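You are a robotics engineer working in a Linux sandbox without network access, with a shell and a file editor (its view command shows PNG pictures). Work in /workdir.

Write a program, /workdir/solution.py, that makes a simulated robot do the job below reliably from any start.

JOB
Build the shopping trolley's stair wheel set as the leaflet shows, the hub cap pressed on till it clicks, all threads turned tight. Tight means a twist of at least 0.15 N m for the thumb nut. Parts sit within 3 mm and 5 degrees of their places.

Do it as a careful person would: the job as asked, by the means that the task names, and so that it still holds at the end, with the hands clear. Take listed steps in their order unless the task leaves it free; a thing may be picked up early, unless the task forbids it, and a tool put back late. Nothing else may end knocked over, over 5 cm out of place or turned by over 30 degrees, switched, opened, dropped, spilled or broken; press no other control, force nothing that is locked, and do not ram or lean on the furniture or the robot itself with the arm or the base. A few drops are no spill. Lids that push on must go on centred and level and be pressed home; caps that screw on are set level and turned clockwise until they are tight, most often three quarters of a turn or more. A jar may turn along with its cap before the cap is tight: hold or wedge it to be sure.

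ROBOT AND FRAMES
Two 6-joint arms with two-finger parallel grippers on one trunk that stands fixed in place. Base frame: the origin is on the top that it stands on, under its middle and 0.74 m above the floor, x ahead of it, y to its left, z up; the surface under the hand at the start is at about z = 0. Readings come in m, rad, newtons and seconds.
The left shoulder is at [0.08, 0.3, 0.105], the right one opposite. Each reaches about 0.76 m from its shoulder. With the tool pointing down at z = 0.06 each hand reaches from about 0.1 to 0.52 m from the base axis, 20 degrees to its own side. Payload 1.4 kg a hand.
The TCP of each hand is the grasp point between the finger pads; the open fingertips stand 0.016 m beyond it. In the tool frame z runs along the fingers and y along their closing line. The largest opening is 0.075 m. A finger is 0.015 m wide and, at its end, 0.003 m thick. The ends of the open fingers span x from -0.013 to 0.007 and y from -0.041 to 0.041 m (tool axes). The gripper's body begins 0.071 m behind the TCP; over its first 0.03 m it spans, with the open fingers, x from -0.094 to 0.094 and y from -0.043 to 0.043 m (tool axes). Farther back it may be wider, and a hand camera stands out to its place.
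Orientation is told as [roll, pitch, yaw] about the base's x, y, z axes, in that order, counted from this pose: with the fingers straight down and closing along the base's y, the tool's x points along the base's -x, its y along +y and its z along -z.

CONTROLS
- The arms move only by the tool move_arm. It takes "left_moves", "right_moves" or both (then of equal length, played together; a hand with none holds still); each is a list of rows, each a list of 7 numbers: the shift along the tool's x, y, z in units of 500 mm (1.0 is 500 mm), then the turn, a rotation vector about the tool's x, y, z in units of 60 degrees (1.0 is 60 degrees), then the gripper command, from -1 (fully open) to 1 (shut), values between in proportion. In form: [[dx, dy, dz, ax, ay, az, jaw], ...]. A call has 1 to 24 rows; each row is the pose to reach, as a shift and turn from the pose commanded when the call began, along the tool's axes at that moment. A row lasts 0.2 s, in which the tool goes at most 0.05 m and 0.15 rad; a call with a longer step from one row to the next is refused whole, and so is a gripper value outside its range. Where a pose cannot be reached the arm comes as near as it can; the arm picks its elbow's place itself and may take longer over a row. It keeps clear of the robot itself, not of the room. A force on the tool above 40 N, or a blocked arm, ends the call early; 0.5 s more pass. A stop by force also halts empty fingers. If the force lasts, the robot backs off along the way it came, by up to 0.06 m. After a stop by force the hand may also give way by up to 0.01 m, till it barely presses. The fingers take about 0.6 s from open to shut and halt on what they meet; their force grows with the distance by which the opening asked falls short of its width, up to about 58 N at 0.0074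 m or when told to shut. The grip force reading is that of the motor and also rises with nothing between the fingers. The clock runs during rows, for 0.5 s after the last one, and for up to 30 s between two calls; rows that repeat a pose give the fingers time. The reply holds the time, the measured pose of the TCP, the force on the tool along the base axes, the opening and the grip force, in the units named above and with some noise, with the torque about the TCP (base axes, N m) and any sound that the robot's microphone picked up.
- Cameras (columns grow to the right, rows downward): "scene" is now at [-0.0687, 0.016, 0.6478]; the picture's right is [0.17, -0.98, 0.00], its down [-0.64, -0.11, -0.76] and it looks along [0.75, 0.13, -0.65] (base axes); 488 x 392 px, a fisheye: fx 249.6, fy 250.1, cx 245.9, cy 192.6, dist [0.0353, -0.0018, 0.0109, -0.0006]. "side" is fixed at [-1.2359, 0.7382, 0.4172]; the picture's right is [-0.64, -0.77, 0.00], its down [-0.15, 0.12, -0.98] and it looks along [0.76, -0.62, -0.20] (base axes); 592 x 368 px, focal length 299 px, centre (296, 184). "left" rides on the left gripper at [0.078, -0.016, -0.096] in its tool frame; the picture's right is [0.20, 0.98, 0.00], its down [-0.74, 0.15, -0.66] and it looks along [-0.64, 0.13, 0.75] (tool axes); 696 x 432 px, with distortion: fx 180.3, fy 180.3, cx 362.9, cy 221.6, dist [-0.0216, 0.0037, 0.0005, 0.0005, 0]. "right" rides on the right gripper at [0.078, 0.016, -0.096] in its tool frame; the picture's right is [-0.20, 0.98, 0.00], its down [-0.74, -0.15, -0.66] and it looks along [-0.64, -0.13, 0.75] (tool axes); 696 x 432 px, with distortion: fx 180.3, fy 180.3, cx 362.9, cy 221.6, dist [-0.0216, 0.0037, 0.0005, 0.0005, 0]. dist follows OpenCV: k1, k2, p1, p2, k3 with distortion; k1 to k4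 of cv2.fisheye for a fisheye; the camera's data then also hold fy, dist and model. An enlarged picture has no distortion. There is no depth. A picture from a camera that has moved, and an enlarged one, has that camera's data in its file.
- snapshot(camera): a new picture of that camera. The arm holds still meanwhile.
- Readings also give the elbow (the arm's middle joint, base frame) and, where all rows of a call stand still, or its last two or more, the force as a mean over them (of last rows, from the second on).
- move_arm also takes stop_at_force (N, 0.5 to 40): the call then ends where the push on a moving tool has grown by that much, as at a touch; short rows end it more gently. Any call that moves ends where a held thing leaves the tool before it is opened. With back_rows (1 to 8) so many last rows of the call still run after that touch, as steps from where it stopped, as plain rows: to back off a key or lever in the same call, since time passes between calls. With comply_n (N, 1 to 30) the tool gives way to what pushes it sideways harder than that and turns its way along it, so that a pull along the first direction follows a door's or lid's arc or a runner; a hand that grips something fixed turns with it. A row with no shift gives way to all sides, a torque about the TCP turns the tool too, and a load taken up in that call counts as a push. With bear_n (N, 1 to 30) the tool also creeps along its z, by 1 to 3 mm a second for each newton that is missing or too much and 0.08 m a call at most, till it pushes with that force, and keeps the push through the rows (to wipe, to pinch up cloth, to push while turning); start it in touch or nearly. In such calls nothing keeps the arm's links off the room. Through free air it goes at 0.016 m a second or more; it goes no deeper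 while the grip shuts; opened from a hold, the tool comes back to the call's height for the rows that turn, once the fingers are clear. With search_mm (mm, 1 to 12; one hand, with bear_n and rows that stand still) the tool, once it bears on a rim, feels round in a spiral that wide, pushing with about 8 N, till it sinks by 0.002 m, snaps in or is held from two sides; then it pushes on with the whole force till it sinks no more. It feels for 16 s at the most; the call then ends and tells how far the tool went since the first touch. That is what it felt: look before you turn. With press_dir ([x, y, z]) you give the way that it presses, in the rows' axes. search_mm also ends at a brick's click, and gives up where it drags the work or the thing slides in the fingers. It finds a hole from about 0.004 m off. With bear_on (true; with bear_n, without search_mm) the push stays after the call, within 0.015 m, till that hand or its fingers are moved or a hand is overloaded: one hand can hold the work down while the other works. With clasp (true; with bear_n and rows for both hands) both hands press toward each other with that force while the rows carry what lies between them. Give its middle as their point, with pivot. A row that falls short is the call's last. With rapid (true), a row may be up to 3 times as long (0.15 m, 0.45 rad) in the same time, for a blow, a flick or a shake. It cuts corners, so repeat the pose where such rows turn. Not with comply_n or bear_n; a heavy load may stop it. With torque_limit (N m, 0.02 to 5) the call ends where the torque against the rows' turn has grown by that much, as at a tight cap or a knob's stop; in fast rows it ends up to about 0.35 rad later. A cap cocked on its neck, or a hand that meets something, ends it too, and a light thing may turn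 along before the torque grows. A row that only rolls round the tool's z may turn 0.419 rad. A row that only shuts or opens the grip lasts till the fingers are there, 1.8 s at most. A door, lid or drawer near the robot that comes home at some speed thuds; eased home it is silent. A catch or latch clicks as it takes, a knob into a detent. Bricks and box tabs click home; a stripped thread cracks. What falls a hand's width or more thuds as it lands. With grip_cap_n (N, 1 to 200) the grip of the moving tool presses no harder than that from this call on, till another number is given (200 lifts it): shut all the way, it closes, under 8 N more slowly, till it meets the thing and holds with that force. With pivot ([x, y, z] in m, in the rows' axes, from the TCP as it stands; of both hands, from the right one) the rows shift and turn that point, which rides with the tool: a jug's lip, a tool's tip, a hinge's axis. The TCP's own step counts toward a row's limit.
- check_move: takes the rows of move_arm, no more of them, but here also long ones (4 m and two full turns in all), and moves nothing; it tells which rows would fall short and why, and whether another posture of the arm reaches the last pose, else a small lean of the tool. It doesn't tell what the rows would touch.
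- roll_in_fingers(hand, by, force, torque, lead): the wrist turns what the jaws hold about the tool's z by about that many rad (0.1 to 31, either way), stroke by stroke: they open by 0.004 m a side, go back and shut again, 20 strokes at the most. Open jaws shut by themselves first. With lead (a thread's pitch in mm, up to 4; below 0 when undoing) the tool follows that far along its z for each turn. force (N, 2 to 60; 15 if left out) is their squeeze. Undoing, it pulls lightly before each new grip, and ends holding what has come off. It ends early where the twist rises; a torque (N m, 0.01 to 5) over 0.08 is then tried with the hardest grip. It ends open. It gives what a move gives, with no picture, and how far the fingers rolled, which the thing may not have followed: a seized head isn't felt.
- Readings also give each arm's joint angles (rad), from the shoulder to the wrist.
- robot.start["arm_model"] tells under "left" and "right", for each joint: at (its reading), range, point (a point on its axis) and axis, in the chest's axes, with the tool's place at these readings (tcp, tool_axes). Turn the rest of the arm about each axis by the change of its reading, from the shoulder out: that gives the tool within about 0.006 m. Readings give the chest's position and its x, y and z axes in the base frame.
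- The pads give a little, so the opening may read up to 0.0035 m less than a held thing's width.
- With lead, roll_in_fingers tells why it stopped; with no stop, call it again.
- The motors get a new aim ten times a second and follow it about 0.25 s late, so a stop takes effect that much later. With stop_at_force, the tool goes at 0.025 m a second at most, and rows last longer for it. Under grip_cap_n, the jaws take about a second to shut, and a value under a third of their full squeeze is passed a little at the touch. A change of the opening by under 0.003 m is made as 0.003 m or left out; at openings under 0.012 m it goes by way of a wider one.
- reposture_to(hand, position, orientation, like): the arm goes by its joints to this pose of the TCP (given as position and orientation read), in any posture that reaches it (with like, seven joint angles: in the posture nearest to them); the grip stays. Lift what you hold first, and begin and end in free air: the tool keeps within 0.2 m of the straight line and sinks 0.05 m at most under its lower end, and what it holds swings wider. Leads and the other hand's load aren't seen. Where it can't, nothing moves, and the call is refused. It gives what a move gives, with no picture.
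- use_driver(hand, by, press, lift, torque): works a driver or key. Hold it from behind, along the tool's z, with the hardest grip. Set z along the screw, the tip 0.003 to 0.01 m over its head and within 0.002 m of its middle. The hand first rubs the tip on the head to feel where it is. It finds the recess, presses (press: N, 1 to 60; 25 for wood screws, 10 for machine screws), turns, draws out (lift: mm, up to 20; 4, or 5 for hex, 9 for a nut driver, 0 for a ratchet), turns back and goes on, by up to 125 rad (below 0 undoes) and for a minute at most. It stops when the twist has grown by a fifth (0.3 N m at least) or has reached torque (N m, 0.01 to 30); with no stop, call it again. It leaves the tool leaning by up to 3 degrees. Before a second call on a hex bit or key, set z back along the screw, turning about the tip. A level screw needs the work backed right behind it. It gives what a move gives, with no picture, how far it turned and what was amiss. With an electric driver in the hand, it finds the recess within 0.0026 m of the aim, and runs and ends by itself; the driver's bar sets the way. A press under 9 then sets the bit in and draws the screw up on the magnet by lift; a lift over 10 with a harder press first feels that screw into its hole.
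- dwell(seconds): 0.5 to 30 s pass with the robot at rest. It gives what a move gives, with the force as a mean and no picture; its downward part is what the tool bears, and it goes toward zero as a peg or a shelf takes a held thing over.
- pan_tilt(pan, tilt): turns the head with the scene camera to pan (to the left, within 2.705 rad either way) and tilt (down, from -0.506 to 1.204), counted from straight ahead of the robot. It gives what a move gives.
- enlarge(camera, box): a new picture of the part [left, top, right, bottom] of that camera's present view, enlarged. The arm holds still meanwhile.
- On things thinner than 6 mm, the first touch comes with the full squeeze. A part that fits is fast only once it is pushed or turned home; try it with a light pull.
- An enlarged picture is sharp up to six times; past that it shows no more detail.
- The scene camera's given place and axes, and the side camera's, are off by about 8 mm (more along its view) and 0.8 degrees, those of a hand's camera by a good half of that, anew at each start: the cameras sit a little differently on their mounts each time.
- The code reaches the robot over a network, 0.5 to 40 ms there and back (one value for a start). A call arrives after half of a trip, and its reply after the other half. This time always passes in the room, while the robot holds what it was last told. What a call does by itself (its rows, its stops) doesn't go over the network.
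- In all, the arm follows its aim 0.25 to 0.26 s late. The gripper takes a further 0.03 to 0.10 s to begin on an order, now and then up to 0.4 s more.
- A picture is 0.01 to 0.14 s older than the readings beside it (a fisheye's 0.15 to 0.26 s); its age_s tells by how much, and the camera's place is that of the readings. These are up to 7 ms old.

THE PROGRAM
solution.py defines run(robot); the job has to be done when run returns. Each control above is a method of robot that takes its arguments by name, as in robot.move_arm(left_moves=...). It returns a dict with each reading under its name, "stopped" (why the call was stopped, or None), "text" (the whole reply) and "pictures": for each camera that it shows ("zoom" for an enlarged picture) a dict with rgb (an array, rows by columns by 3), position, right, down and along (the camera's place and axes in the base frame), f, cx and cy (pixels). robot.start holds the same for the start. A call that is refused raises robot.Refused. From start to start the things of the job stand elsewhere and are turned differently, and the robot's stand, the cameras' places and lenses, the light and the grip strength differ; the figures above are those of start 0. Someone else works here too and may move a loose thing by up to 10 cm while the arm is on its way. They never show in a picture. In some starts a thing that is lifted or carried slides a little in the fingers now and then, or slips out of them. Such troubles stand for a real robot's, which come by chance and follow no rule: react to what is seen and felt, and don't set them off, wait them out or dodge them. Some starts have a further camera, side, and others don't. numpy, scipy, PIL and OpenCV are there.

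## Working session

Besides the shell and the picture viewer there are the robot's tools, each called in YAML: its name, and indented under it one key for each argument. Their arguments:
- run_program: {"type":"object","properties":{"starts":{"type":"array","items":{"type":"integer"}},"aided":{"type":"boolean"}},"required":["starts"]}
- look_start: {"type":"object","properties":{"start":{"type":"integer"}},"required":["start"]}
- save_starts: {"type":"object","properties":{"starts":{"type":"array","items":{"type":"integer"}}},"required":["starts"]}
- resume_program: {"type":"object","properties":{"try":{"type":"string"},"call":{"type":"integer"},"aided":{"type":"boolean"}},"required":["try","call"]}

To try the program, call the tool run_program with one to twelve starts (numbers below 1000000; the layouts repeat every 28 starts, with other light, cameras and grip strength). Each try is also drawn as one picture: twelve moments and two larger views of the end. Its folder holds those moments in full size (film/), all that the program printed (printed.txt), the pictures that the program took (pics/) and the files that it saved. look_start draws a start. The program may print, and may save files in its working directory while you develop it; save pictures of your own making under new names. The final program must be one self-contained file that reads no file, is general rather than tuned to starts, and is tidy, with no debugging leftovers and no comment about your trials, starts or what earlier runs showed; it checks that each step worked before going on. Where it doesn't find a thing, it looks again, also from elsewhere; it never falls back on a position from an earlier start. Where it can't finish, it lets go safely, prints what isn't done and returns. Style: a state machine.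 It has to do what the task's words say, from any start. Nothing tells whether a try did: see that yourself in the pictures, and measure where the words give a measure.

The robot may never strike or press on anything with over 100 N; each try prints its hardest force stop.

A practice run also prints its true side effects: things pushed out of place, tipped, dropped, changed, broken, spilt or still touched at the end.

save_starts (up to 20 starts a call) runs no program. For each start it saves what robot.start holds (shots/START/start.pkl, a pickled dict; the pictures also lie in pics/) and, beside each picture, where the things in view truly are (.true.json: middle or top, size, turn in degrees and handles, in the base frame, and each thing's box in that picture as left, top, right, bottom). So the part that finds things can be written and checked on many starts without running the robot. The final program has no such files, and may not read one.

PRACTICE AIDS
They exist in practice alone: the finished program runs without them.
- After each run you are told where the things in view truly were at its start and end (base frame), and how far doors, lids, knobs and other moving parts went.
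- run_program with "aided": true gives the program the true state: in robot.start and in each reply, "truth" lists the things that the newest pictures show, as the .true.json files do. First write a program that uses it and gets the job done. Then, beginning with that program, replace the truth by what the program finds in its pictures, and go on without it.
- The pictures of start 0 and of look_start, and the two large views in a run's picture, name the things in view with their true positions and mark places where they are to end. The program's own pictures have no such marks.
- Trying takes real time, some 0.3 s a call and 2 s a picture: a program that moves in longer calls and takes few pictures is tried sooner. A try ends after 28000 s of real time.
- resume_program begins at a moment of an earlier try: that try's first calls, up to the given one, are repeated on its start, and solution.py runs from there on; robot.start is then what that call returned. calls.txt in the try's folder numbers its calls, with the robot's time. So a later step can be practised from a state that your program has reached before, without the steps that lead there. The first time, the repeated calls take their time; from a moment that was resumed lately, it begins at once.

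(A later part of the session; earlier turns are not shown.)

```bash
cd /workdir; cat src/60_bench.py
```

```text
# ---------------------------------------------------------------------------------------------
# What is known of the table, how it is measured, and where the hands can go
# ---------------------------------------------------------------------------------------------

TURNS = (0, 0.3, -0.3, 0.6, -0.6, 0.9, -0.9, 1.2, -1.2, 1.5, -1.5)
LEANS = np.array([0, 6, 12, 18, 24, 30, 36]) * DEG
PIN_RANGE = 175.0, 390.0    # from the arm's base: here the hand can turn freely over a pin


def grip_pose(thing, yaw, lean=0.0):
    """The tool's pose for taking a thing."""
    half = (thing.kind.height - thing.kind.tips) / 2
    pinch = carry(thing.pose, (0, 0, thing.kind.tips + half * np.cos(lean) + 6.5 * np.sin(lean)))
    return tool_pose(pinch, yaw, lean) @ frame((-0.5, 0, half - Fingers.tip))


class Bench:
    """One arm does the work; the other, the helper, holds the set while nuts are tightened."""

    def __init__(self, robot):
        self.rig = Rig(robot)
        self.arm, self.helper = self.rig.arms
        self.axle = None        # the axle plate, with all that is on it
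        self.loose = []         # the other parts
        self.pegs = []          # the bare pegs of the board
        self.part = None        # the part that is being worked on
        self.seat = None        # its place, in the axle plate's frame
        self.held = None        # its pose in the tool's frame
        self.yaw = 0.0          # the hand's yaw over the seat
        self.aside = np.zeros(3)    # how far beside the measured seat the part is to be tried
        self.pressed = None     # the nut on which the helper presses

    @property
    def in_hand(self):
        return self.held is not None and self.part in self.loose

    def missing(self):
        """The kinds of which not all parts are known."""
        known = [thing.kind for thing in self.loose + [self.axle] + self.axle.carried]
        return [kind for kind in LEAFLET if known.count(kind) < len(kind.seats)]

    def obstacles(self, *but):
        """The shapes of all that stands on the table, but for some things."""
        things = [thing for thing in self.loose + [self.axle] if thing not in but]
        pegs = self.pegs + [level(thing.pose) for thing in things
                            if thing.kind.stand and thing.pose[2, 3] > 6]
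        return [piece for thing in things for piece in thing.placed] + [(PEG, peg) for peg in pegs]

    # -- seeing

    def hiders(self, picture, thing):
        """All that may stand between the camera and a thing."""
        pieces = list(picture.fingers)
        if self.in_hand:
            self.part.pose = picture.tool @ self.held
        if self.pressed:
            pieces.append((Fingers(0), self.helper.tool))
        return pieces + [piece for other in self.loose + [self.axle]
                         if other is not thing and apart(other.pose, thing.pose) < 200
                         for piece in other.placed]

    def sight(self, thing, slack):
        """Measures a thing that stands within slack mm of its known place. Gives the picture, or
        None if the thing is not there."""
        turn = 0 if thing.kind.round else np.clip(slack / 2, 1.5, 20)
        picture = self.arm.look(extent(thing.placed), slack + 4)
        hiders = self.hiders(picture, thing)
        sag = max(0.0, norm(picture.tool[:2, 3] - self.arm.base) - 380) / 30
        body = thing.body if slack > 10 else thing.firm_body
        fits = [fit([picture], body, along_sight(thing.pose, picture.eye, stand)
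                    if thing.kind.stand else level(thing.pose),
                    six_of(slack + sag, 0.4 + sag, 0.3 + sag / 5, turn + 0.01),
                    six_of(slack, 0, 0, turn), hiders=hiders) for stand in {thing.kind.stand, 0}]
        found = max(fits, key=lambda one: one.match + 0.005 * one.pose[2, 3])
        if found.match < 0.55 or found.count < 15:
            return None
        thing.pose = found.pose
        return picture

    def sight_axle(self, slack):
        """Measures the axle plate, and looks farther if it has been moved. Gives the picture."""
        start, picture = self.axle.pose, self.sight(self.axle, slack)
        for turn, x, y in product((0, 0.7, -0.7), (0, -70, 70), (0, -70, 70)):
            if not picture:
                self.axle.pose = frame((x, y, 0)) @ start @ frame(spin=(0, 0, turn))
                picture = self.sight(self.axle, 40) and self.sight(self.axle, 4)
        if not picture:
            self.axle.pose = start
            raise Trouble("the axle plate is not to be seen")
        return picture

    def sight_seated(self, part):
        """Measures how a part sits on the axle plate. Tells whether it is there."""
        axle, picture = self.axle, self.sight_axle(4)
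        rest = Thing(axle.kind, axle.pose, [other for other in axle.carried if other is not part])
        play = 0.35 if part.kind is THUMB_NUT else 0.6
        guess = axle.pose @ raised(self.seat, part.pose[2, 3] - self.seat[2, 3])
        found = fit([picture], part.body, guess,
                    six_of(play, 2, play, 0.01 if part.kind.round else 0.5), six_of(play, 6, 0, 0),
                    hiders=self.hiders(picture, axle) + rest.placed)
        if found.match > 0.5:
            part.pose = inv(axle.pose) @ found.pose
        log("SITS", part.kind.name, six(inv(self.seat) @ part.pose), truth_of(self, part))
        return found.match > 0.5

    def sight_held(self):
        """Measures how the part lies in the fingers, where it may have slid and tilted."""
        arm, kind = self.arm, self.part.kind
        if not arm.grips(kind):
            raise Trouble(f"the {kind.name} is not in the fingers")
        picture = arm.look(extent(placed(kind.body, arm.tool @ self.held)), 10)
        spread = np.r_[3, 0.5, 3, DEG * np.array([0.7, 5, 0.01 if kind.round else 2])]
        for reach in ([5, 0, 7, 0, 0, 0], [9, 2, 12, 0, 12 * DEG, 0]):
            found = fit([picture], kind.body, picture.tool @ self.held, spread, reach,
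                        picture.tool @ frame((0, 0, 10)), self.hiders(picture, self.part))
            if found.match > 0.6:
                break
        if found.match < 0.5:
            raise Trouble(f"the {kind.name} does not lie in the fingers as it should")
        held = inv(picture.tool) @ found.pose
        slid = norm(held[:3, 3] - self.held[:3, 3]) > 1
        log("SLID" if slid else "held", six(held), "moved", held[:3, 3] - self.held[:3, 3])
        self.held = held if slid else between(self.held, held, 0.6)

    def add_sighting(self, arm, thing, slack, leeway):
        """Improves an arm's calibration by one view of a thing. Tells whether it saw the thing."""
        picture = arm.look(extent(thing.placed), slack + 10)
        found = recognise(picture, thing, slack)
        if found:
            arm.sightings.append(Sighting(arm.joints, picture.read, thing,
                                          inv(picture.camera) @ found.pose, found.doubt))
            arm.calibrate_joints(leeway)
        return bool(found)

    def foot(self):
        """How far the held part's foot is off its seat's axis, and its height."""
        lack = inv(self.on_axis(0) @ self.held) @ self.arm.tool @ self.held
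        turn = 0 if self.part.kind.round else abs(heading(lack[:, 0])) * Star.arm
        log("foot", six(lack), "push %.1f" % self.arm.push)
        return norm(lack[:2, 3]) + 0.5 * turn, lack[2, 3]

    # -- planning

    def has_room(self, pose, width, rise, margin=3.0, depth=6.0):
        """Whether the hand, opened for this width, can sink to a pose from rise mm above it, and
        be aimed deeper by depth."""
        arm = self.arm
        hand = carry(pose, Fingers(width + 18).hull())
        if (hand[:, 2].min() < 1.5 or inside(self.obstacles(self.part), hand, margin).any()
                or not arm.reaches(pose) or not arm.reaches(raised(pose, rise))):
            return False
        inward = frame(np.r_[8 * (arm.base - pose[:2, 3]) / norm(arm.base - pose[:2, 3]), -depth])
        return arm.accepts([arm.aloft(pose), raised(pose, rise), pose, inward @ pose])

    def way_out(self):
        """The shift that draws the part out from under the wheels of the set."""
        outline, shift = extent(self.part.placed)[:, :2], np.zeros(2)
        hubs = [(self.axle.pose @ wheel.pose)[:2, 3] for wheel in self.axle.carried
                if wheel.kind is TROLLEY_WHEEL]
        for hub in 3 * hubs:
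            away = self.part.pose[:2, 3] + shift - hub
            lack = WHEEL.radius + 5 - norm(outline + shift - hub, axis=1).min()
            shift += max(lack, 0) * away / norm(away)
        return shift

    def seat_pose(self, held, yaw, height):
        """The tool's pose that holds the part upright over its seat, its foot at this height."""
        kind = self.part.kind
        mouth = self.axle.pose @ raised(self.seat, kind.entry - self.seat[2, 3])
        upright = level(mouth, mouth[2, 3] + height - kind.entry)
        lack = yaw - heading(-(upright @ inv(held))[:, 0])
        if not kind.round:
            lack = THIRD * np.round(lack / THIRD)
        return frame(self.aside) @ upright @ frame(spin=(0, 0, lack)) @ inv(held)

    def on_axis(self, height):
        return self.seat_pose(self.held, self.yaw, height)

    def plan_seating(self, held):
        """The hand's yaw for putting on a part that it holds so; None if there is none."""
        kind, height = self.part.kind, self.seat[2, 3]
        turns = TURNS if kind.round else (0, 1.0, -1.0)
        for (margin, depth), turn in product([(2, 35), (2, 6), (-1.5, 6)], turns):
            yaw = self.arm.bearing(self.axle.pose @ self.seat) + turn
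            if self.has_room(self.seat_pose(held, yaw, height), kind.width,
                             kind.entry + 8 - height, margin, depth):
                return yaw
        return None

    def plan_grip(self):
        """The hand's yaw and lean for taking the part; None if there is no room."""
        part = self.part
        for lean, turn in product(LEANS, TURNS):
            yaw = self.arm.bearing(part.pose) + turn
            pose = grip_pose(part, yaw, lean)
            if self.has_room(pose, part.kind.width, 35) and (
                    part.kind.round or self.plan_seating(inv(pose) @ part.pose) is not None):
                return yaw, lean
        return None

    def plan_stroke(self):
        """The yaws at which the longest clockwise stroke round the seat's pin starts and ends."""
        bearing, runs = self.arm.bearing(self.axle.pose @ self.seat), [[]]
        for yaw in bearing + np.linspace(1.55, -1.55, 11):
            pose = self.seat_pose(self.held, yaw, self.seat[2, 3] - 2)
            if self.arm.reaches(raised(pose, 20)) and self.arm.accepts([raised(pose, 20), pose]):
                runs[-1].append(yaw)
            else:
                runs.append([])
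        longest = max(runs, key=len)
        log("stroke range", np.array(longest) - bearing)
        if len(longest) < 3:
            raise Trouble("there is no room to turn the nut")
        return longest[0], longest[-1]

    def plan_place(self, nuts):
        """The pose nearest to its own at which the axle plate's pins are all in easy reach. If
        nuts are given, one of them is to point at the helper: that one is given with the pose."""
        hub, radius = self.axle.pose[:2, 3], Star.arm + (WHEEL.radius if self.axle.carried else Star.tip)
        shifts = np.arange(-80, 81, 8.0)
        x, y, turn = np.array(list(product(shifts, shifts, np.linspace(-2.4, 2.4, 49)))).T
        poses = frame(np.c_[x, y, 0 * x]) @ self.axle.pose @ frame(spin=np.outer(turn, (0, 0, 1)))
        hubs, pins = poses[:, :2, 3], (poses[:, None] @ np.array(AXLES))[..., :2, 3]
        reach = norm(pins - self.arm.base, axis=2)
        awkward = np.maximum(PIN_RANGE[0] - reach, 0) + np.maximum(reach - PIN_RANGE[1], 0)
        others = KDTree(extent(self.obstacles(self.axle))[:, :2])
        crowded = np.maximum(radius + 6 - others.query(hubs)[0],
                             WHEEL.radius + 6 - others.query(pins)[0].min(1)).clip(0)
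        cost = norm(hubs - hub, axis=1) + 12 * np.abs(turn) + 20 * crowded
        plans = [] if nuts else [(cost + 4 * awkward.max(1), None)]
        for nut in nuts:
            pin = int(np.argmin([apart(nut.pose, axle) for axle in AXLES]))
            askew = np.abs(wrapped(heading((pins[:, pin] - hubs).T)
                                   - heading((self.helper.base - hubs).T)))
            plans.append((cost + 4 * np.delete(awkward, pin, 1).max(1)
                          + 400 * np.maximum(askew - 0.2, 0), nut))
        cost, nut = min(plans, key=lambda plan: plan[0].min())
        return level(poses[cost.argmin()]), nut

    def pressing_pose(self, nut):
        """The pose in which the helper's shut fingers touch the top of a nut. They come in flat and
        on edge, to leave the other hand room."""
        top = self.axle.pose @ raised(nut.pose, NUT.height)
        leaning = tool_pose(top[:3, 3], self.helper.bearing(top), 52 * DEG)
        rolled = min((leaning @ frame(spin=(0, 0, roll)) for roll in (-np.pi / 2, np.pi / 2)),
                     key=lambda pose: pose[0, 0])
        return rolled @ frame((-1.5, 2.8 * np.sign(rolled[2, 1]), -Fingers.tip))
```

```bash
cd /workdir; sed -n 1,290p src/70_job.py
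```

```text
# ---------------------------------------------------------------------------------------------
# The job, as a state machine: each state gives the next one
# ---------------------------------------------------------------------------------------------

PITCH = 1.25        # of the pins' thread
THREAD_START = 63.3     # the height of a nut's foot as it stands on its pin
CAUGHT = 62.4       # a nut with its foot below this height has caught the thread
NEARLY_DOWN = 57.0  # below this height a full stroke might overtighten it
TIGHT = 0.28        # N m on top of the running twist; 0.15 is asked
THREAD_STIFFNESS = 0.35     # N m per rad, once the nut is down
OUTLOOKS = 8        # how many ways there are to look for a missing part
PATIENCE = 6        # how many troubles in a row are borne
# Where a part is tried, one place after the other: along the camera's view, and across it.
TRIALS = [(0, 0), (0, 0), (-1.3, 0), (1.3, 0), (0, 1.2), (0, -1.2), (-2.6, 0), (2.6, 0)]


class Job(Bench):
    def __init__(self, robot):
        super().__init__(robot)
        self.todo = [(kind, seat) for kind in LEAFLET[1:] for seat in kind.seats]
        self.leads = []             # where parts seem to be
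        self.head_error = HOME      # what puts the head camera's leads right
        self.outlook = 1
        self.arranged = False
        self.engaged = False        # whether the held part is already on its pin
        self.troubles = self.tries = self.regrips = 0

    def run(self, state):
        for _ in range(2000):
            try:
                state = self.step(state)
            except Trouble as trouble:
                print(f"In '{state.__name__}': {trouble}.")
                self.troubles += 1
                state = (None if state in (self.give_up, self.finish) else
                         self.recover if self.troubles <= PATIENCE else self.give_up)
            if state is None:
                break
        for kind, _ in self.todo:
            print(f"Not done: one {kind.name} is not put on.")
        for _ in self.slack_nuts():
            print("Not done: one thumb nut is not tight.")

    def step(self, state):
        return state()

    def slack_nuts(self):
        return [part for part in (self.axle.carried if self.axle else [])
                if part.kind is THUMB_NUT and not part.tight]

    # -- getting to know the table

    def survey(self):
        """Finds the plates with the head camera. The arm nearer to the axle plate is to work."""
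        arms = self.arm, self.helper
        for arm in arms:
            arm.park()
        if self.troubles:
            arms[self.troubles % 2].park(0.9)
        self.leads = detect(self.rig.scan(), LEAFLET)
        plates = [next((lead for lead in self.leads if lead.kind is kind), None)
                  for kind in (AXLE_PLATE, OUTER_PLATE)]
        log("leads", [(lead.kind.name[:5], truth_of(self, lead)) for lead in self.leads])
        if None in plates:
            raise Trouble("the plates are not to be seen")
        self.axle, self.loose = plates[0], plates[1:]
        self.arm, self.helper = sorted(arms, key=lambda arm: norm(arm.base - plates[0].pose[:2, 3]))
        self.helper.park()
        return self.calibrate

    def calibrate(self):
        """Views the two plates from several sides, to learn the errors of the arm's readings."""
        arm, axle, outer = self.arm, self.axle, self.loose[0]
        guesses, arm.sightings = {axle: axle.pose, outer: outer.pose}, []
        for thing, turn, lean, height, ahead in [
                (outer, 0, 10, 128, 0), (outer, 0.8, 10, 128, 0), (outer, -0.8, 10, 128, 0),
                (outer, 0, 30, 110, 50), (outer, 0, 0, 80, -30), (axle, 0, 0, 120, 20),
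                (axle, 1.0, 0, 110, 20), (axle, -1.0, 0, 110, 20), (axle, 0, 25, 128, 50)]:
            pose = (frame((*thing.pose[:2, 3], height), (0, 0, arm.bearing(thing.pose) + turn))
                    @ tool_pose((ahead, 0, 0), 0, lean * DEG))
            pose = pose if arm.reaches(pose) else arm.aloft(pose)
            if arm.accepts([pose]):
                arm.travel(pose)
                arm.mounted = arm.mounted or arm.calibrate_mount()
                seen = sum(one.thing is thing for one in arm.sightings)
                self.add_sighting(arm, thing, (55, 25, 15)[min(seen, 2)], 100)
        seen = [one.thing for one in arm.sightings]
        if not arm.mounted or len(seen) < 4 or axle not in seen or outer not in seen:
            raise Trouble("the hand's camera did not see the plates well enough")
        self.head_error = frame(np.mean([thing.pose[:3, 3] - guess[:3, 3]
                                         for thing, guess in guesses.items()], axis=0))
        self.leads = [Thing(lead.kind, self.head_error @ lead.pose) for lead in self.leads
                      if lead.kind.round]
        arm.calibrated = True
        log("plates", truth_of(self, axle), truth_of(self, outer), "head", self.head_error[:3, 3])
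        return self.choose

    def search(self):
        """Looks for missing parts, each time from somewhere else."""
        arm, outlook = self.arm, self.outlook
        self.outlook += 1
        if outlook < 2:
            arm.park(0.9 * outlook)
            self.leads = detect(self.rig.scan(), self.missing())
            for lead in self.leads:
                lead.pose = self.head_error @ lead.pose
        else:
            bearing = np.linspace(-1.3, 1.2, OUTLOOKS - 2)[outlook - 2]
            sector = frame((*arm.base, 0), (0, 0, bearing))
            arm.travel(arm.lookout(carry(sector, (250, 0, 0))))
            self.leads = detect([arm.look(carry(sector, [(out, -70, 0), (out + 130, 70, 0)]), 30)
                                 for out in (130, 260)], self.missing())
        log("leads", [(lead.kind.name[:5], truth_of(self, lead)) for lead in self.leads])
        return self.choose

    def verify(self):
        """Follows up the best lead with the hand's camera."""
        arm, lead, known = self.arm, self.leads.pop(0), self.loose + [self.axle]
        if lead.kind not in self.missing() or any(overlap(lead, thing) for thing in known):
            return self.choose
        self.leads = [other for other in self.leads
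                      if other.kind is not lead.kind or not overlap(other, lead)]
        arm.asked_opening, lookout = Arm.OPEN, arm.lookout(lead.pose[:3, 3])
        if arm.accepts([lookout]):
            arm.travel(lookout)
            if (self.sight(lead, 24) and self.sight(lead, 3)
                    and not any(overlap(lead, thing) for thing in known)):
                self.loose.append(lead)
        log("verified", lead in self.loose, lead.kind.name, truth_of(self, lead))
        return self.choose

    # -- deciding

    def choose(self):
        self.part, self.held, self.tries, self.regrips = None, None, 0, 0
        self.aside = np.zeros(3)
        if self.arm.adrift:
            self.arm.park()
        if self.missing() and (self.leads or self.outlook < OUTLOOKS) and not self.pressed:
            return self.verify if self.leads else self.search
        self.leads = []
        slack = self.slack_nuts()
        ready = [nut for nut in slack if not nut.caught or self.pressed not in (None, nut)]
        if ready:
            self.part = ready[0]
            self.seat = min(THUMB_NUT.seats, key=lambda seat: apart(seat, self.part.pose))
            return self.reach_nut
        if self.pressed:
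            return self.unhold
        if not self.todo:
            return self.finish
        kind, self.seat = self.todo[0]
        if not self.arranged or (kind is HUB_CAP and slack):
            return self.arrange
        parts = [thing for thing in self.loose if thing.kind is kind]
        if not parts:
            self.outlook = 0
            raise Trouble(f"no {kind.name} is to be found")
        self.part = min(parts, key=lambda thing: norm(thing.pose[:2, 3] - self.arm.base))
        return self.approach

    # -- putting a part on

    def approach(self):
        arm, part = self.arm, self.part
        self.grip = self.plan_grip()
        if self.grip is None:
            self.arranged = part.kind not in (THUMB_NUT, HUB_CAP)
            raise Trouble(f"there is no room to take the {part.kind.name}")
        arm.asked_opening = part.kind.width + 18
        for gap, slack in ((20, 15), (5, 4)):
            above = raised(grip_pose(part, *self.grip), part.kind.height - part.kind.tips + gap)
            (arm.travel if gap > 10 else arm.move)(above)
            arm.settle(above, gap / 5)
            if not self.sight(part, slack):
                self.loose.remove(part)
                raise Trouble(f"the {part.kind.name} is no longer where it was")
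        log("part", truth_of(self, part), "grip", self.grip[0] - arm.bearing(part.pose), self.grip[1] / DEG)
        return self.grasp

    def grasp(self):
        arm, part = self.arm, self.part
        pose = grip_pose(part, *self.grip)
        arm.move(pose, 8.0)
        arm.settle(pose, 0.6)
        arm.jaws(0, grip_cap_n=30 if part.kind is THUMB_NUT else 50)
        if not arm.grips(part.kind):
            raise Trouble(f"the fingers missed the {part.kind.name}")
        if part.pose[2, 3] > 6:
            self.pegs.append(level(part.pose))
        aside, self.held = self.way_out(), inv(arm.tool) @ part.pose
        self.held[1, 3] = 0     # the fingers centre what they take
        if aside.any():
            arm.move(frame((*aside, 2)) @ arm.tool, 6.0)
        arm.move(raised(arm.tool, 35), 6.0)
        self.sight_held()
        return self.bring

    def bring(self):
        kind = self.part.kind
        if kind is THUMB_NUT:
            self.stroke = self.plan_stroke()
        yaw = self.stroke[0] if kind is THUMB_NUT else self.plan_seating(self.held)
        if yaw is None:
            raise Trouble(f"there is no room to put the {kind.name} on")
        self.yaw = yaw
        self.arm.travel(self.on_axis(max(kind.entry, PIN.height) + 12))
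        self.sight_held()
        self.sight_axle(8)
        return self.align

    def align(self):
        """Brings the part's foot right over its seat, by the hand's camera."""
        arm, hover = self.arm, self.part.kind.entry + 3
        self.aside = carry(frame(spin=(0, 0, self.yaw)), (*TRIALS[self.tries], 0))

        def stands_right(within):
            off, height = self.foot()
            return off < within and height < hover + 1.5 and tilt_of(arm.tool @ self.held) < 2 * DEG

        for attempt in range(25):
            if stands_right(0.7 + 0.03 * attempt):
                self.sight_held()
                if stands_right(0.9 + 0.03 * attempt):
                    return self.enter
            off, height = self.foot()
            arm.nudge(self.on_axis(max(hover, height - (15 if off < 3 else 0))), 0.8)
            self.sight_axle(2)
        raise Trouble("the part does not come over its seat")

    def sink(self, step):
        """Lowers the aim by a step, keeping the part on its axis."""
        self.arm.nudge(self.on_axis(self.foot()[1]), 0.6, step)

    def enter(self):
        """Lowers the part until it is on its pin or stands on it."""
        arm, kind = self.arm, self.part.kind
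        free, self.rig.clicked = max(arm.push, 0), False
        for _ in range(10):
            if self.foot()[1] < kind.entry - 3 or arm.push > free + 6:
                break
            self.sink(2.5)
        if kind is THUMB_NUT:
            return self.catch_thread if abs(self.foot()[1] - kind.entry) < 3 else self.back_off
        return self.push_home if self.foot()[1] < kind.entry - 3 else self.back_off

    def back_off(self):
        """Lifts a part that has missed its pin, to try it again."""
        arm, kind = self.arm, self.part.kind
        self.engaged, self.tries = False, self.tries + 1
        arm.relieve()
        arm.nudge(self.on_axis(max(self.foot()[1], kind.entry) + 4))
        self.sight_held()
        self.sight_axle(2)
        if self.tries >= len(TRIALS):
            raise Trouble(f"the {kind.name} does not go on")
        return self.bring if kind is THUMB_NUT else self.align

    def push_home(self):
        """Pushes the part down: lightly once it is about home, firmly where it sticks, and the cap
        until it clicks. It ends where the part gives way in the fingers."""
        arm, snaps, self.engaged = self.arm, self.part.kind is HUB_CAP, True
        for _ in range(30):
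            off, height = self.foot()
            left = height - self.seat[2, 3]
            enough = 35 if snaps else 30 if left > 1.5 or self.regrips else 10
            if (snaps and self.rig.clicked) or arm.push > enough or left < -3.5 or off > 5:
                break
            self.sink(8 if left > 8 and arm.push < 12 else 4)
        arm.relieve()
        return self.release

    def catch_thread(self):
        """Turns the nut once while pressing lightly, and checks that it has stayed on its pin."""
        self.engaged = True
        self.turn_to(self.stroke[1], self.foot()[1] - 4, 0.146)
        self.arm.relieve()
        self.sight_axle(6)
        self.sight_held()
        self.aside = np.zeros(3)
        off, height = self.foot()
        if off > 2.5 or abs(height - THREAD_START) > 2.5:
            return self.back_off
        self.part.turned = self.stroke[0] - self.stroke[1]
        return self.release

    def release(self):
        arm, part = self.arm, self.part
        part.pose = raised(self.seat, max(0.0, self.foot()[1] - self.seat[2, 3]))
        arm.jaws(part.kind.width + 12)
```

```bash
cd /workdir; sed -n 291,560p src/70_job.py; cat tools/devtail.py tools/build.py
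```

```text
        self.held, self.engaged = None, False
        self.loose.remove(part)
        self.axle.carried.append(part)
        arm.rise(30)
        return self.inspect

    def inspect(self):
        """Checks that the part sits where it belongs."""
        part = self.part
        if not self.sight_seated(part):
            self.axle.carried.remove(part)
            raise Trouble(f"the {part.kind.name} did not stay on")
        high = part.pose[2, 3] - self.seat[2, 3] + tilt_of(part.pose) * part.kind.radius
        if part.kind is not THUMB_NUT and (high > 2.3 or (part.kind is HUB_CAP
                                                          and not self.rig.clicked)):
            return self.regrip
        if part.kind is OUTER_PLATE:
            part.pose = self.seat
        self.todo.pop(0)
        self.troubles = 0
        return self.choose

    def regrip(self):
        """Takes hold again of a part that sits too high, to push it home."""
        arm, part = self.arm, self.part
        self.regrips += 1
        if self.regrips > 4:
            print(f"The {part.kind.name} does not go home.")
            return self.give_up
        standing = Thing(part.kind, self.axle.pose @ part.pose)
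        pose = grip_pose(standing, heading(-arm.tool[:, 0]), tilt_of(arm.tool @ FINGERS_DOWN))
        arm.move(pose, 8.0)
        arm.settle(pose, 0.6)
        arm.jaws(0, grip_cap_n=58)
        self.axle.carried.remove(part)
        self.loose.append(part)
        self.held, self.aside = inv(arm.tool) @ standing.pose, np.zeros(3)
        return self.push_home

    # -- turning the nuts

    def turn_to(self, yaw, height, pace=0.29):
        """Turns the hand about the seat's axis."""
        arm = self.arm
        yaws = np.linspace(self.yaw, yaw, 1 + int(np.ceil(abs(yaw - self.yaw) / pace)))
        reads = [arm.read_for(self.seat_pose(self.held, one, height))[0] for one in yaws]
        self.yaw = yaw
        arm.play(arm.paced([arm.aim, reads[0]], 6.0) + reads[1:] + 2 * reads[-1:], rapid=True)

    def take_nut(self, force):
        """Goes back round the nut with open fingers and grips it. Gives the nut's height."""
        height = np.clip(self.part.pose[2, 3], self.seat[2, 3], THREAD_START)
        self.turn_to(self.stroke[0], height)
        self.arm.settle(self.on_axis(height), 1.0, 2)
        self.arm.jaws(0, grip_cap_n=force)
        if not self.arm.grips(THUMB_NUT):
            raise Trouble("the nut is not in the fingers")
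        return height

    def leave_nut(self):
        self.arm.jaws(THUMB_NUT.width + 14)
        if not self.sight_seated(self.part):
            self.arm.rise(30)
            self.check_nut()

    def check_nut(self):
        if not self.sight_seated(self.part):
            self.axle.carried.remove(self.part)
            self.todo.insert(0, (THUMB_NUT, self.seat))
            raise Trouble("a nut has come off")

    def reach_nut(self):
        arm, height = self.arm, self.part.pose[2, 3]
        self.held = inv(grip_pose(Thing(THUMB_NUT, HOME), 0))
        self.stroke, self.running = self.plan_stroke(), []
        self.yaw, arm.asked_opening = self.stroke[0], THUMB_NUT.width + 14
        over = self.on_axis(height + 25)
        (arm.move if apart(arm.tool, over) < 15 else arm.travel)(over)
        self.check_nut()
        arm.settle(self.on_axis(height + 15), 1.0)
        return self.wind

    def wind(self):
        """One stroke down the thread, while the nut is well above the plate. A set that is not
        held gets only as many strokes as make the nut catch."""
        nut, angle = self.part, self.stroke[0] - self.stroke[1]
        nut.caught = nut.caught or (nut.turned > 2.5 * np.pi and nut.pose[2, 3] < CAUGHT)
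        if nut.caught and not self.pressed:
            self.arm.rise(30)
            return self.choose
        reckoned = THREAD_START - PITCH * nut.turned / (2 * np.pi)
        if nut.caught and max(reckoned, nut.pose[2, 3] - 1.5) < NEARLY_DOWN:
            return self.tighten
        if len(self.running) * angle > (50 if nut.caught else 20):
            raise Trouble("the nut does not run down its thread")
        height = self.take_nut(30 if nut.caught else 15)
        self.turn_to(self.stroke[1], height - (1.5 if nut.caught else 5))
        nut.turned += angle
        self.running.append(self.arm.twist)
        self.leave_nut()
        log("NUT %.1f %.1f" % (reckoned - PITCH * angle / 2 / np.pi, nut.pose[2, 3]))
        return self.tighten if nut.caught and self.running[-1] > 0.17 else self.wind

    def tighten(self):
        """Turns the nut on with a hard grip, in steps that get shorter as the twist grows."""
        arm, nut = self.arm, self.part
        running, grown = np.clip(np.median(self.running or [0.06]), 0.02, 0.1), 0.0
        for _ in range(8):
            height = self.take_nut(50)
            for _ in range(25):
                step = np.clip(0.6 * (TIGHT - grown) / THREAD_STIFFNESS, 0.12, 0.5)
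                if nut.tight or self.yaw - step < self.stroke[1] - 0.05:
                    break
                self.turn_to(self.yaw - step, height - 1)
                if arm.twist - running > TIGHT:
                    self.rig.call("dwell", seconds=0.5)
                    nut.tight = arm.twist - running > TIGHT - 0.03
                grown = max(grown, arm.twist - running)
                log("TWIST %.2f %.2f" % (self.yaw - self.stroke[0], arm.twist - running))
            self.leave_nut()
            if nut.tight:
                self.troubles = 0
                arm.rise(30)
                return self.choose
        raise Trouble("the nut does not get tight")

    # -- placing and holding the set

    def arrange(self):
        """Slides the axle plate, by its middle, to where both hands can work on it."""
        arm, axle, slack = self.arm, self.axle, self.slack_nuts()
        nuts = [part for part in axle.carried
                if part.kind is THUMB_NUT and slack and self.todo[0][0] is HUB_CAP]
        arm.travel(arm.lookout(axle.pose[:3, 3]))
        self.sight_axle(8)
        goal, self.to_press = self.plan_place([nut for nut in nuts if nut.tight] or nuts)
        turn = heading((inv(axle.pose) @ goal)[:, 0])
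        log("arrange", goal[:2, 3] - axle.pose[:2, 3], turn)
        self.arranged = True
        if apart(goal, axle.pose) > 10 or abs(turn) > 0.15:
            self.slide(goal, turn)
        return self.hold if nuts else self.choose

    def slide(self, goal, turn):
        arm, axle = self.arm, self.axle
        kind, height = (OUTER_PLATE, OUTER_PLATE.seats[0][2, 3]) if axle.carried else (axle.kind, 0)

        def grip(pose, yaw):
            return grip_pose(Thing(kind, level(pose, height + 1)), yaw)

        for yaw in arm.bearing(axle.pose) - turn / 2 + np.array(TURNS):
            ends = [grip(axle.pose, yaw), grip(goal, yaw + turn)]
            if (all(arm.reaches(raised(end, 30)) for end in ends) and arm.accepts(ends)
                    and (axle.carried or self.has_room(ends[0], kind.width, 40))):
                break
        else:
            raise Trouble("there is no room to take the axle plate")
        arm.asked_opening = kind.width + 18
        arm.travel(raised(grip(axle.pose, yaw), 75 - height - kind.tips))
        self.sight_axle(4)
        arm.move(raised(grip(axle.pose, yaw), 14), 8.0)
        arm.settle(raised(grip(axle.pose, yaw), 14), 1.0)
        arm.move(grip(axle.pose, yaw), 8.0)
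        arm.settle(grip(axle.pose, yaw), 0.8)
        arm.jaws(0, grip_cap_n=30)
        held = inv(arm.tool) @ axle.pose
        try:
            arm.move(goal @ inv(held), 8.0)
        finally:
            axle.pose = level(arm.tool @ held)
        arm.jaws(kind.width + 12)
        arm.rise(75 - height - kind.tips)
        self.sight_axle(10)
        log("arranged", truth_of(self, axle))

    def hold(self):
        """The helper finds the nut that points at it, and presses on it."""
        arm, helper, nut = self.arm, self.helper, self.to_press
        away = self.axle.pose[:2, 3] - helper.base
        arm.travel(arm.lookout(self.axle.pose[:2, 3] + 110 * away / norm(away)))
        pose, seen = self.pressing_pose(nut), 0
        standing, helper.sightings = Thing(AXLE_PLATE, self.axle.pose, self.axle.carried), []
        helper.travel(helper.lookout(self.axle.pose[:3, 3]))
        helper.mounted = helper.mounted or helper.calibrate_mount()
        if not helper.mounted:
            raise Trouble("the helper does not see its fingers")
        seen += self.add_sighting(helper, standing, 50, 0.01)
        helper.jaws(0, grip_cap_n=20)
        for back, height in ((80, 40), (0, 70), (0, 35), (0, 14)):
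            (helper.travel if back else helper.move)(raised(pose @ frame((0, 0, -back)), height))
            seen += self.add_sighting(helper, standing, (50, 30, 15, 10, 10)[seen], 0.01)
            if seen < 2 and not back:
                raise Trouble("the helper does not see the set")
        helper.settle(raised(pose, 6), 1.5)
        self.pressed = nut
        helper.nudge(raised(pose, -3))
        for force in (4, 9):
            helper.press(pose, force)
            log("HOLD", force, six(inv(pose) @ helper.tool), helper.tool[:3, 3] - pose[:3, 3])
            if norm(helper.tool[:3, 3] - pose[:3, 3]) > 12:
                raise Trouble("the helper's fingers missed the nut")
        return self.choose

    def unhold(self):
        self.lift_helper()
        return self.choose

    def lift_helper(self):
        helper = self.helper
        if self.pressed:
            helper.relieve()
            self.pressed = None
            helper.rise(40)
        helper.asked_opening = Arm.OPEN
        helper.park()

    # -- troubles, and the end

    def recover(self):
        """Gets the hands clear, and goes on from what is then the case."""
        arm, part, self.tries = self.arm, self.part, 0
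        if not arm.calibrated:
            return self.survey
        arm.relieve()
        if self.in_hand and arm.grips(part.kind):
            if self.engaged:
                return self.release
            arm.move(arm.aloft(arm.tool), 8.0)
            return self.bring
        if self.in_hand:
            self.loose.remove(part)
        if part:
            self.outlook = 0
        arm.jaws(min(arm.opening + 14, Arm.OPEN))
        self.held, self.engaged = None, False
        arm.move(arm.aloft(arm.tool), 10.0)
        self.lift_helper()
        if part in self.axle.carried and self.todo[0][1] is self.seat:
            return self.inspect
        return self.choose

    def give_up(self):
        """Sets down what is in the hand."""
        arm = self.arm
        arm.relieve()
        if self.in_hand and not self.engaged:
            others = KDTree(extent(self.obstacles(self.part))[:, :2])
            spots = [arm.base + out * np.array([np.cos(bearing), np.sin(bearing)])
                     for out in (220, 270, 320) for bearing in np.linspace(-1, 1, 11)]
            spot = frame((*max(spots, key=lambda xy: others.query(xy)[0]), 0))
            turn = arm.bearing(spot) - heading(-inv(self.held)[:, 0])
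            arm.travel(spot @ frame(spin=(0, 0, turn)) @ inv(self.held))
        arm.jaws(min(arm.opening + 14, Arm.OPEN))
        return self.finish

    def finish(self):
        self.lift_helper()
        self.arm.park()


def run(robot):
    job = Job(robot)
    job.run(job.survey)


# ======================= DEV TAIL =======================
import pickle, io, base64, zlib, time, builtins, traceback, sys
np.set_printoptions(precision=2, suppress=True, linewidth=220)
_LOG = open("dev.txt", "w")
class _D: n = 0; t = 0.0; truth = {}; ck = {}; pics = 0; job = None; save = True; last = None
def log(*a): builtins.print(f"[{_D.n} {_D.t:.0f}s]", *a, file=_LOG, flush=True)
def print(*a): log("PRINT", *a); builtins.print(*a)
def six(p): return offset_of(p) * [1, 1, 1, 1 / DEG, 1 / DEG, 1 / DEG]
class _Spent(BaseException): pass
DEV_BUDGET = 1600; DEV_MINUTES = 100; _T0 = time.time(); _D.used = 0
class _Proxy:
    def __init__(s, robot): s.r = robot; s.start = robot.start; s.Refused = robot.Refused
    def __getattr__(s, name):
        def call(**k):
            _D.used += 1
            if _D.used > DEV_BUDGET or time.time() - _T0 > 60 * DEV_MINUTES: raise _Spent("dev budget spent")
            _D.n += 1
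            try: r = getattr(s.r, name)(**k)
            except s.Refused as e: log("REFUSED", name, e); raise
            _D.t = r.get("t", _D.t); _D.last = r
            if r.get("pictures") and "truth" in r: _D.truth = r["truth"]
            if name == "check_move":
                if "every row" not in r["text"]: log("  check:", r["text"][:200].replace("\n", " | "))
            elif "left_position" in r:
                h = k.get("hand") or ("right" if "right_moves" in k else "left")
                o = {a: b for a, b in k.items() if not a.endswith("_moves")}
                rows = k.get(h + "_moves")
                extra = [l for l in r["text"].split("\n") if l and "joints allow" not in l and not l.startswith(("t:", "left_", "right_", "chest", "head", "truth"))]
                log("   ", name, len(rows) if rows else "", o or "", np.array(r[h + "_position"]) * 1000, "F", r[h + "_wrist_force"], "M", r[h + "_ft_torque"], "w", round(r[h + "_gripper_width"] * 1000, 1), r[h + "_grip_force"], r["stopped"] or "", " | ".join(extra)[:400])
            return r
        return call
def _overlay(p, body, pose, hiders):
    im = np.ascontiguousarray(np.clip(p.rgb[..., ::-1], 0, 255).astype(np.uint8))
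    P, Tn = visible_edges(placed(body, pose), p.eye, hiders); ok = p.shows(p.project(P)); P, Tn = P[ok], Tn[ok]
    if len(P):
        uv = p.project(P); sc = p.scale(P.mean(0)); g, w = p.nearest_edges(uv, p.normals(P, Tn), max(2, 0.4 * sc))
        for a, gg, ww in zip(uv, g, w): cv2.circle(im, tuple(np.round(a * 16).astype(int)), 18, (0, 255, 0) if ww > 0.3 and abs(gg) < max(1, 0.2 * sc) else (255, 0, 255), -1, cv2.LINE_AA, 4)
    return im
_fit = fit
_FITS = []
def fit(pictures, body, guess, spread, reach=None, pivot=None, hiders=()):
    r = _fit(pictures, body, guess, spread, reach, pivot, hiders)
    pv = guess if pivot is None else pivot
    who = sys._getframe(1).f_code.co_name + "<" + sys._getframe(2).f_code.co_name
    if _D.save and hasattr(pictures[0], "read"):
        _D.pics += 1
        log("  fit", _D.pics, who, "match %.2f n %d" % (r.match, r.count), "step", six(inv(pv) @ r.pose @ inv(guess) @ pv), "sd", np.sqrt(np.diag(r.doubt)) * [1, 1, 1, 57, 57, 57])
        cv2.imwrite(f"fit{_D.pics:03d}_c{_D.n}.jpg", _overlay(pictures[0], body, r.pose, hiders), [cv2.IMWRITE_JPEG_QUALITY, 80])
        _FITS.append(dict(k=_D.pics, call=_D.n, who=who, camera=pictures[0].camera, body=body, guess=guess, spread=spread, reach=reach, pivot=pivot, hiders=hiders, pose=r.pose, tool=getattr(pictures[0], "tool", None)))
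    return r
class _Pk(pickle.Pickler):
    def persistent_id(s, o):
        if isinstance(o, _Proxy): return "@robot"
        return s.names.get(id(o))
def _dumps(o):
    b = io.BytesIO(); p = _Pk(b); G = globals()
    p.names = {id(v): k for k, v in G.items() if not k.startswith("_") and (isinstance(v, (Kind, Lathe)) or isinstance(v, type) and v.__module__ == Kind.__module__)}
    p.dump(o); return zlib.compress(b.getvalue())
def _loads(b, robot):
    u = pickle.Unpickler(io.BytesIO(zlib.decompress(b)))
    class U(pickle.Unpickler):
        def persistent_load(s, k): return robot if k == "@robot" else globals()[k]
    return U(io.BytesIO(zlib.decompress(b))).load()
_step = Job.step
def _dev_step(self, state):
    keep = self.rig.readings
    self.rig.readings = {k: v for k, v in keep.items() if k not in ("pictures", "truth")}
    if state.__name__ not in ("verify", "align", "enter"): _D.ck[_D.n] = _dumps((self, state.__name__, _D.n))
    self.rig.readings = keep
    if state.__name__ == globals().get("STOP_AT"): raise _Spent("stop")
    log("STATE", state.__name__, self.part.kind.name if getattr(self, "part", None) else "")
    return _step(self, state)
Job.step = _dev_step
_NAMES = {"axle plate": AXLE_PLATE, "spacer tube": SPACER_TUBE, "brass bush": BRASS_BUSH, "trolley wheel": TROLLEY_WHEEL, "outer plate": OUTER_PLATE, "thumb nut": THUMB_NUT, "hub cap": HUB_CAP}
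def truth_things(truth):
    out = []
    for t in truth:
        k = _NAMES.get(t["name"])
        if k:
            c = 1000 * np.array(t["centre"]); yaw = (t["yaw"] + 90) * DEG
            if not k.round: c[:2] -= 15 * np.array([np.cos(yaw), np.sin(yaw)])
            out.append(Thing(k, frame((c[0], c[1], 1000 * t["foot_top_z"][0]), (0, 0, yaw))))
    return out
def truth_of(job, thing):
    pose = job.axle.pose @ thing.pose if job.axle and thing in job.axle.carried else thing.pose
    same = [t for t in truth_things(_D.truth) if t.kind is thing.kind]
    if not same: return "T?"
    t = min(same, key=lambda t: apart(t.pose, pose)); d = pose[:3, 3] - t.pose[:3, 3]
    return "T(%.0f,%.0f,%.1f|z%.0f y%.0f)" % (*d, t.pose[2, 3], heading(t.pose[:, 0]) / DEG)
def show_truth(*names):
    for t in _D.truth:
        if t["name"] in names: log("  TRUTH", t["name"], t["centre"], "yaw", t["yaw"], "tilt", t["tilt"], t["foot_top_z"])
def run(robot):
    P = _Proxy(robot); _D.truth = robot.start.get("truth", [])
    try:
        if RESUME:
            job, name, _D.n = _loads(base64.b64decode(RESUME), P); job.rig.readings = robot.start if "left_position" in robot.start else job.rig.readings
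            _D.job = job; job.run(getattr(job, globals().get("RESUME_STATE", name)))
        else:
            _D.job = job = Job(P); job.run(job.survey)
    except (Exception, _Spent):
        log(traceback.format_exc()); builtins.print(traceback.format_exc()[-900:])
    finally:
        pickle.dump(_D.ck, open("ckpt.pkl", "wb")); open("fits.bin", "wb").write(_dumps(_FITS))
        log("cpu", time.process_time(), "real", time.time() - _T0, "calls", _D.used)
"""build.py final | dev [extra.py ...] [--resume RUN CALL]"""
import sys,glob,base64,pickle,zlib,os
os.chdir('/workdir')
src=''.join(open(f).read() for f in sorted(glob.glob('src/*.py')))
open('core.py','w').write(''.join(l for l in src.splitlines(True) if not l.lstrip().startswith('log(')))
a=sys.argv[1:]
if a and a[0]=='final': open('solution.py','w').write(''.join(l for l in src.splitlines(True) if not l.lstrip().startswith('log(')).rstrip()+'\n')
elif a:
    out=src+open('tools/devtail.py').read(); state='None'
    if '--resume' in a:
        i=a.index('--resume'); ck=pickle.load(open(a[i+1]+'/ckpt.pkl','rb')); state=repr(base64.b64encode(ck[int(a[i+2])]).decode()); a=a[:i]
    out+=f'\nRESUME={state}\n'
    for f in a[1:]: out+='\n'+open(f).read()
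    open('solution.py','w').write(out)
    compile(out,'solution.py','exec')
```

```bash
cd /workdir; cat tools/lg.sh tools/lf.sh; for s in 86 105 61 69 59; do echo "== $s"; grep -n "PRINT" runs/027_start$s/dev.txt | cut -c1-200 | head -12; done; for d in runs/027_start*; do echo "$d back_off $(grep -c 'STATE back_off' $d/dev.txt) regrip $(grep -c 'STATE regrip' $d/dev.txt) slid $(grep -c SLID $d/dev.txt) crack $(grep -c crack $d/dev.txt) $(tail -1 $d/dev.txt)"; done
```

```text
#!/bin/bash
# lg.sh RUN FROMCALL TOCALL [grep-v pattern]
awk -v a=$2 -v b=$3 '{n=substr($1,2)+0} /^\[/ && n>=a && n<=b' runs/$1/dev.txt | sed -E 's/ sd \[.*//; s/  +/ /g; s/\[ /[/g; s/ \]/]/g; s/move_arm/mv/' | grep -Ev "${4:-^$}" | cut -c1-${W:-170}
#!/bin/bash
# lf.sh RUN FROM TO : compact log, last foot line merged
W=260 tools/lg.sh $1 $2 $3 "${4:-fit }" | awk '/\] foot/{f=$0; sub(/^\[[^]]*\] foot /,"",f); next} {sub(/^\[/,""); sub(/ [0-9]+s\]/,""); sub(/ stops so far.*/,""); if(f&&/ mv /) printf "%s || ", f; f=""; print}' | cut -c1-${W2:-200}
== 86
170:[96 130s] PRINT In 'approach': the place is out of the left arm's reach.
185:[108 152s] PRINT In 'approach': the place is out of the left arm's reach.
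199:[119 174s] PRINT In 'approach': the place is out of the left arm's reach.
213:[130 195s] PRINT In 'approach': the place is out of the left arm's reach.
228:[142 217s] PRINT In 'approach': the place is out of the left arm's reach.
242:[153 239s] PRINT In 'approach': the place is out of the left arm's reach.
256:[164 260s] PRINT In 'approach': the place is out of the left arm's reach.
266:[171 272s] PRINT Not done: one spacer tube is not put on.
267:[171 272s] PRINT Not done: one brass bush is not put on.
268:[171 272s] PRINT Not done: one brass bush is not put on.
269:[171 272s] PRINT Not done: one brass bush is not put on.
270:[171 272s] PRINT Not done: one wheel is not put on.
== 105
1971:[1106 1260s] PRINT The hub cap does not go home.
1979:[1111 1267s] PRINT Not done: one hub cap is not put on.
== 61
487:[239 268s] PRINT In 'bring': stopped in row 5 (left hand): the held thing left the tool; the commanded pose is now the measured one.
706:[351 379s] PRINT In 'choose': no brass bush is to be found.
840:[423 447s] PRINT In 'choose': no brass bush is to be found.
963:[489 512s] PRINT In 'choose': no brass bush is to be found.
1083:[552 576s] PRINT In 'choose': no brass bush is to be found.
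1213:[621 642s] PRINT In 'choose': no brass bush is to be found.
1337:[687 706s] PRINT In 'choose': no brass bush is to be found.
1462:[753 770s] PRINT In 'choose': no brass bush is to be found.
1470:[758 779s] PRINT Not done: one brass bush is not put on.
1471:[758 779s] PRINT Not done: one wheel is not put on.
1472:[758 779s] PRINT Not done: one wheel is not put on.
1473:[758 779s] PRINT Not done: one wheel is not put on.
== 69
201:[110 144s] PRINT In 'arrange': stopped in row 1 (left hand): the force on the tool passed its limit at 46 N (the readings are from after the stop); the commanded pose is now the measured one.
1187:[636 636s] PRINT In 'wind': the place is out of the left arm's reach.
== 59
runs/027_start105 back_off 1 regrip 5 slid 3 crack 0 [1111 1267s] cpu 122.832995058 real 3315.324678659439 calls 1111
runs/027_start109 back_off 0 regrip 0 slid 1 crack 0 [1050 1252s] cpu 132.553300669 real 2946.5620119571686 calls 1050
runs/027_start59 back_off 0 regrip 1 slid 6 crack 0 [1085 1293s] cpu 128.94579179 real 3425.127549648285 calls 1085
runs/027_start60 back_off 0 regrip 1 slid 8 crack 0 [1111 1295s] cpu 124.825135297 real 2913.2542440891266 calls 1111
runs/027_start61 back_off 0 regrip 0 slid 0 crack 0 [758 779s] cpu 125.885384721 real 987.1967060565948 calls 758
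runs/027_start63 back_off 0 regrip 0 slid 2 crack 0 [1062 1232s] cpu 121.15542785 real 3005.69597697258 calls 1062
runs/027_start65 back_off 0 regrip 0 slid 4 crack 0 [1010 1173s] cpu 115.069263405 real 2961.2253515720367 calls 1010
runs/027_start67 back_off 1 regrip 0 slid 2 crack 0 [1073 1256s] cpu 122.281273426 real 3216.947697162628 calls 1073
runs/027_start69 back_off 0 regrip 0 slid 3 crack 0 [1106 1275s] cpu 119.646546648 real 3122.784416437149 calls 1106
runs/027_start71 back_off 0 regrip 0 slid 8 crack 0 [1059 1212s] cpu 123.934479236 real 2989.531627893448 calls 1059
runs/027_start72 back_off 0 regrip 2 slid 3 crack 0 [1196 1388s] cpu 129.865002497 real 2991.8635227680206 calls 1196
runs/027_start86 back_off 0 regrip 0 slid 0 crack 0 [171 272s] cpu 57.021195627 real 417.1450364589691 calls 171
```

```bash
cd /workdir; W=330 tools/lg.sh 027_start86 84 110 "fit " | head -50
```

```text
[84 118s] verified True brass bush T(15,-10,0.1|z12 y-58)
[84 118s] STATE choose 
[84 118s] STATE verify 
[86 119s] mv 3 [170.1 14. 128.7] F [1.9, -5.6, 2.1] M [0.03, 0.07, -0.01] w 75.0 0.0 
[88 119s] verified True brass bush T(18,-9,0.0|z12 y-58)
[88 119s] STATE choose 
[88 119s] STATE verify 
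[90 121s] mv 3 [175.4 15.5 127.4] F [0.0, -1.5, 0.7] M [0.06, 0.02, -0.02] w 75.0 0.1 
[92 121s] verified True brass bush T(18,-10,0.1|z12 y-58)
[92 121s] STATE choose 
[92 121s] STATE arrange 
[93 124s] mv 9 [278. 112.9 132.3] F [-1.6, 1.1, -1.3] M [-0.01, -0.01, 0.0] w 75.0 0.0 
[94 124s] arrange [0. 0.] 6.266189453215265e-06
[94 124s] STATE choose 
[94 124s] STATE approach spacer tube
[96 130s] mv 18 [267.4 -222.5 108.8] F [-3.1, 7.2, -4.0] M [-0.01, 0.01, 0.03] w 42.0 0.1 left hand out of reach, approached as far as the arm can: row 17 (row 17: the arm would meet the other arm; short by 0.018 m and 0.0 rad)
[96 130s] PRINT In 'approach': the place is out of the left arm's reach.
[96 130s] STATE recover spacer tube
[97 131s] mv 2 [267.3 -222.8 109.1] F [-2.5, 7.4, -3.1] M [0.02, 0.01, 0.0] w 42.0 0.0 
[98 132s] mv 2 [267.3 -222.8 109.3] F [-3.0, 7.1, -3.8] M [0.0, 0.02, 0.01] w 42.0 0.1 
[99 133s] mv 1 [268.4 -225. 110.2] F [0.8, -1.9, -0.1] M [0.0, 0.02, -0.02] w 56.1 0.0 
[100 134s] mv 5 [270.1 -227.1 140.8] F [0.7, -1.8, 2.0] M [0.06, 0.0, 0.01] w 56.1 0.1 
[101 135s] mv 2 [385.1 -300. 334.1] F [0.7, 0.0, -0.3] M [0.01, -0.02, 0.0] w 75.0 0.0 
[101 135s] STATE choose spacer tube
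[102 141s] mv 24 [407. 242.1 319.9] F [1.1, -1.0, 2.3] M [-0.01, -0.02, 0.06] w 56.1 0.2 
[103 142s] mv 5 [373.5 305.6 324.2] F [1.1, -1.4, 0.6] M [-0.02, 0.0, 0.05] w 56.1 0.0 
[104 143s] reposture_to {'hand': 'left', 'position': [0.3735, 0.3056, 0.3242], 'orientation': [0.094, -1.093, -0.061], 'like': [0.012, -0.452, 0.0, 1.717, 0.782, 1.621, -0.023]} [373.5 305.6 324.2] F [-0.1, 0.5, 0.2] M [-0.01, 0.01, 0.05] w 56.1 0.0 
[104 143s] STATE approach spacer tube
[106 150s] mv 24 [306.1 -188.7 160.2] F [-0.2, 0.0, 0.8] M [0.08, 0.08, -0.07] w 42.0 0.1 
[107 152s] mv 6 [267. -222.8 86.3] F [0.2, 1.4, -0.9] M [0.0, 0.02, 0.02] w 42.0 0.1 
[108 152s] mv 3 [268.4 -225.2 94.2] F [-0.3, 1.5, -0.1] M [0.0, -0.04, 0.02] w 42.0 0.1 left hand out of reach, approached as far as the arm can: row 2 (row 2: the arm would meet the other arm; short by 0.005 m and 0.017 rad)
[108 152s] PRINT In 'approach': the place is out of the left arm's reach.
[108 152s] STATE recover spacer tube
[109 153s] mv 2 [268.4 -225.2 94.3] F [0.2, 0.4, -0.8] M [-0.03, -0.03, 0.01] w 42.0 0.0 
[110 154s] mv 2 [268.3 -225.2 94.3] F [-0.1, 0.5, -0.3] M [-0.01, -0.01, 0.04] w 42.0 0.2 
```

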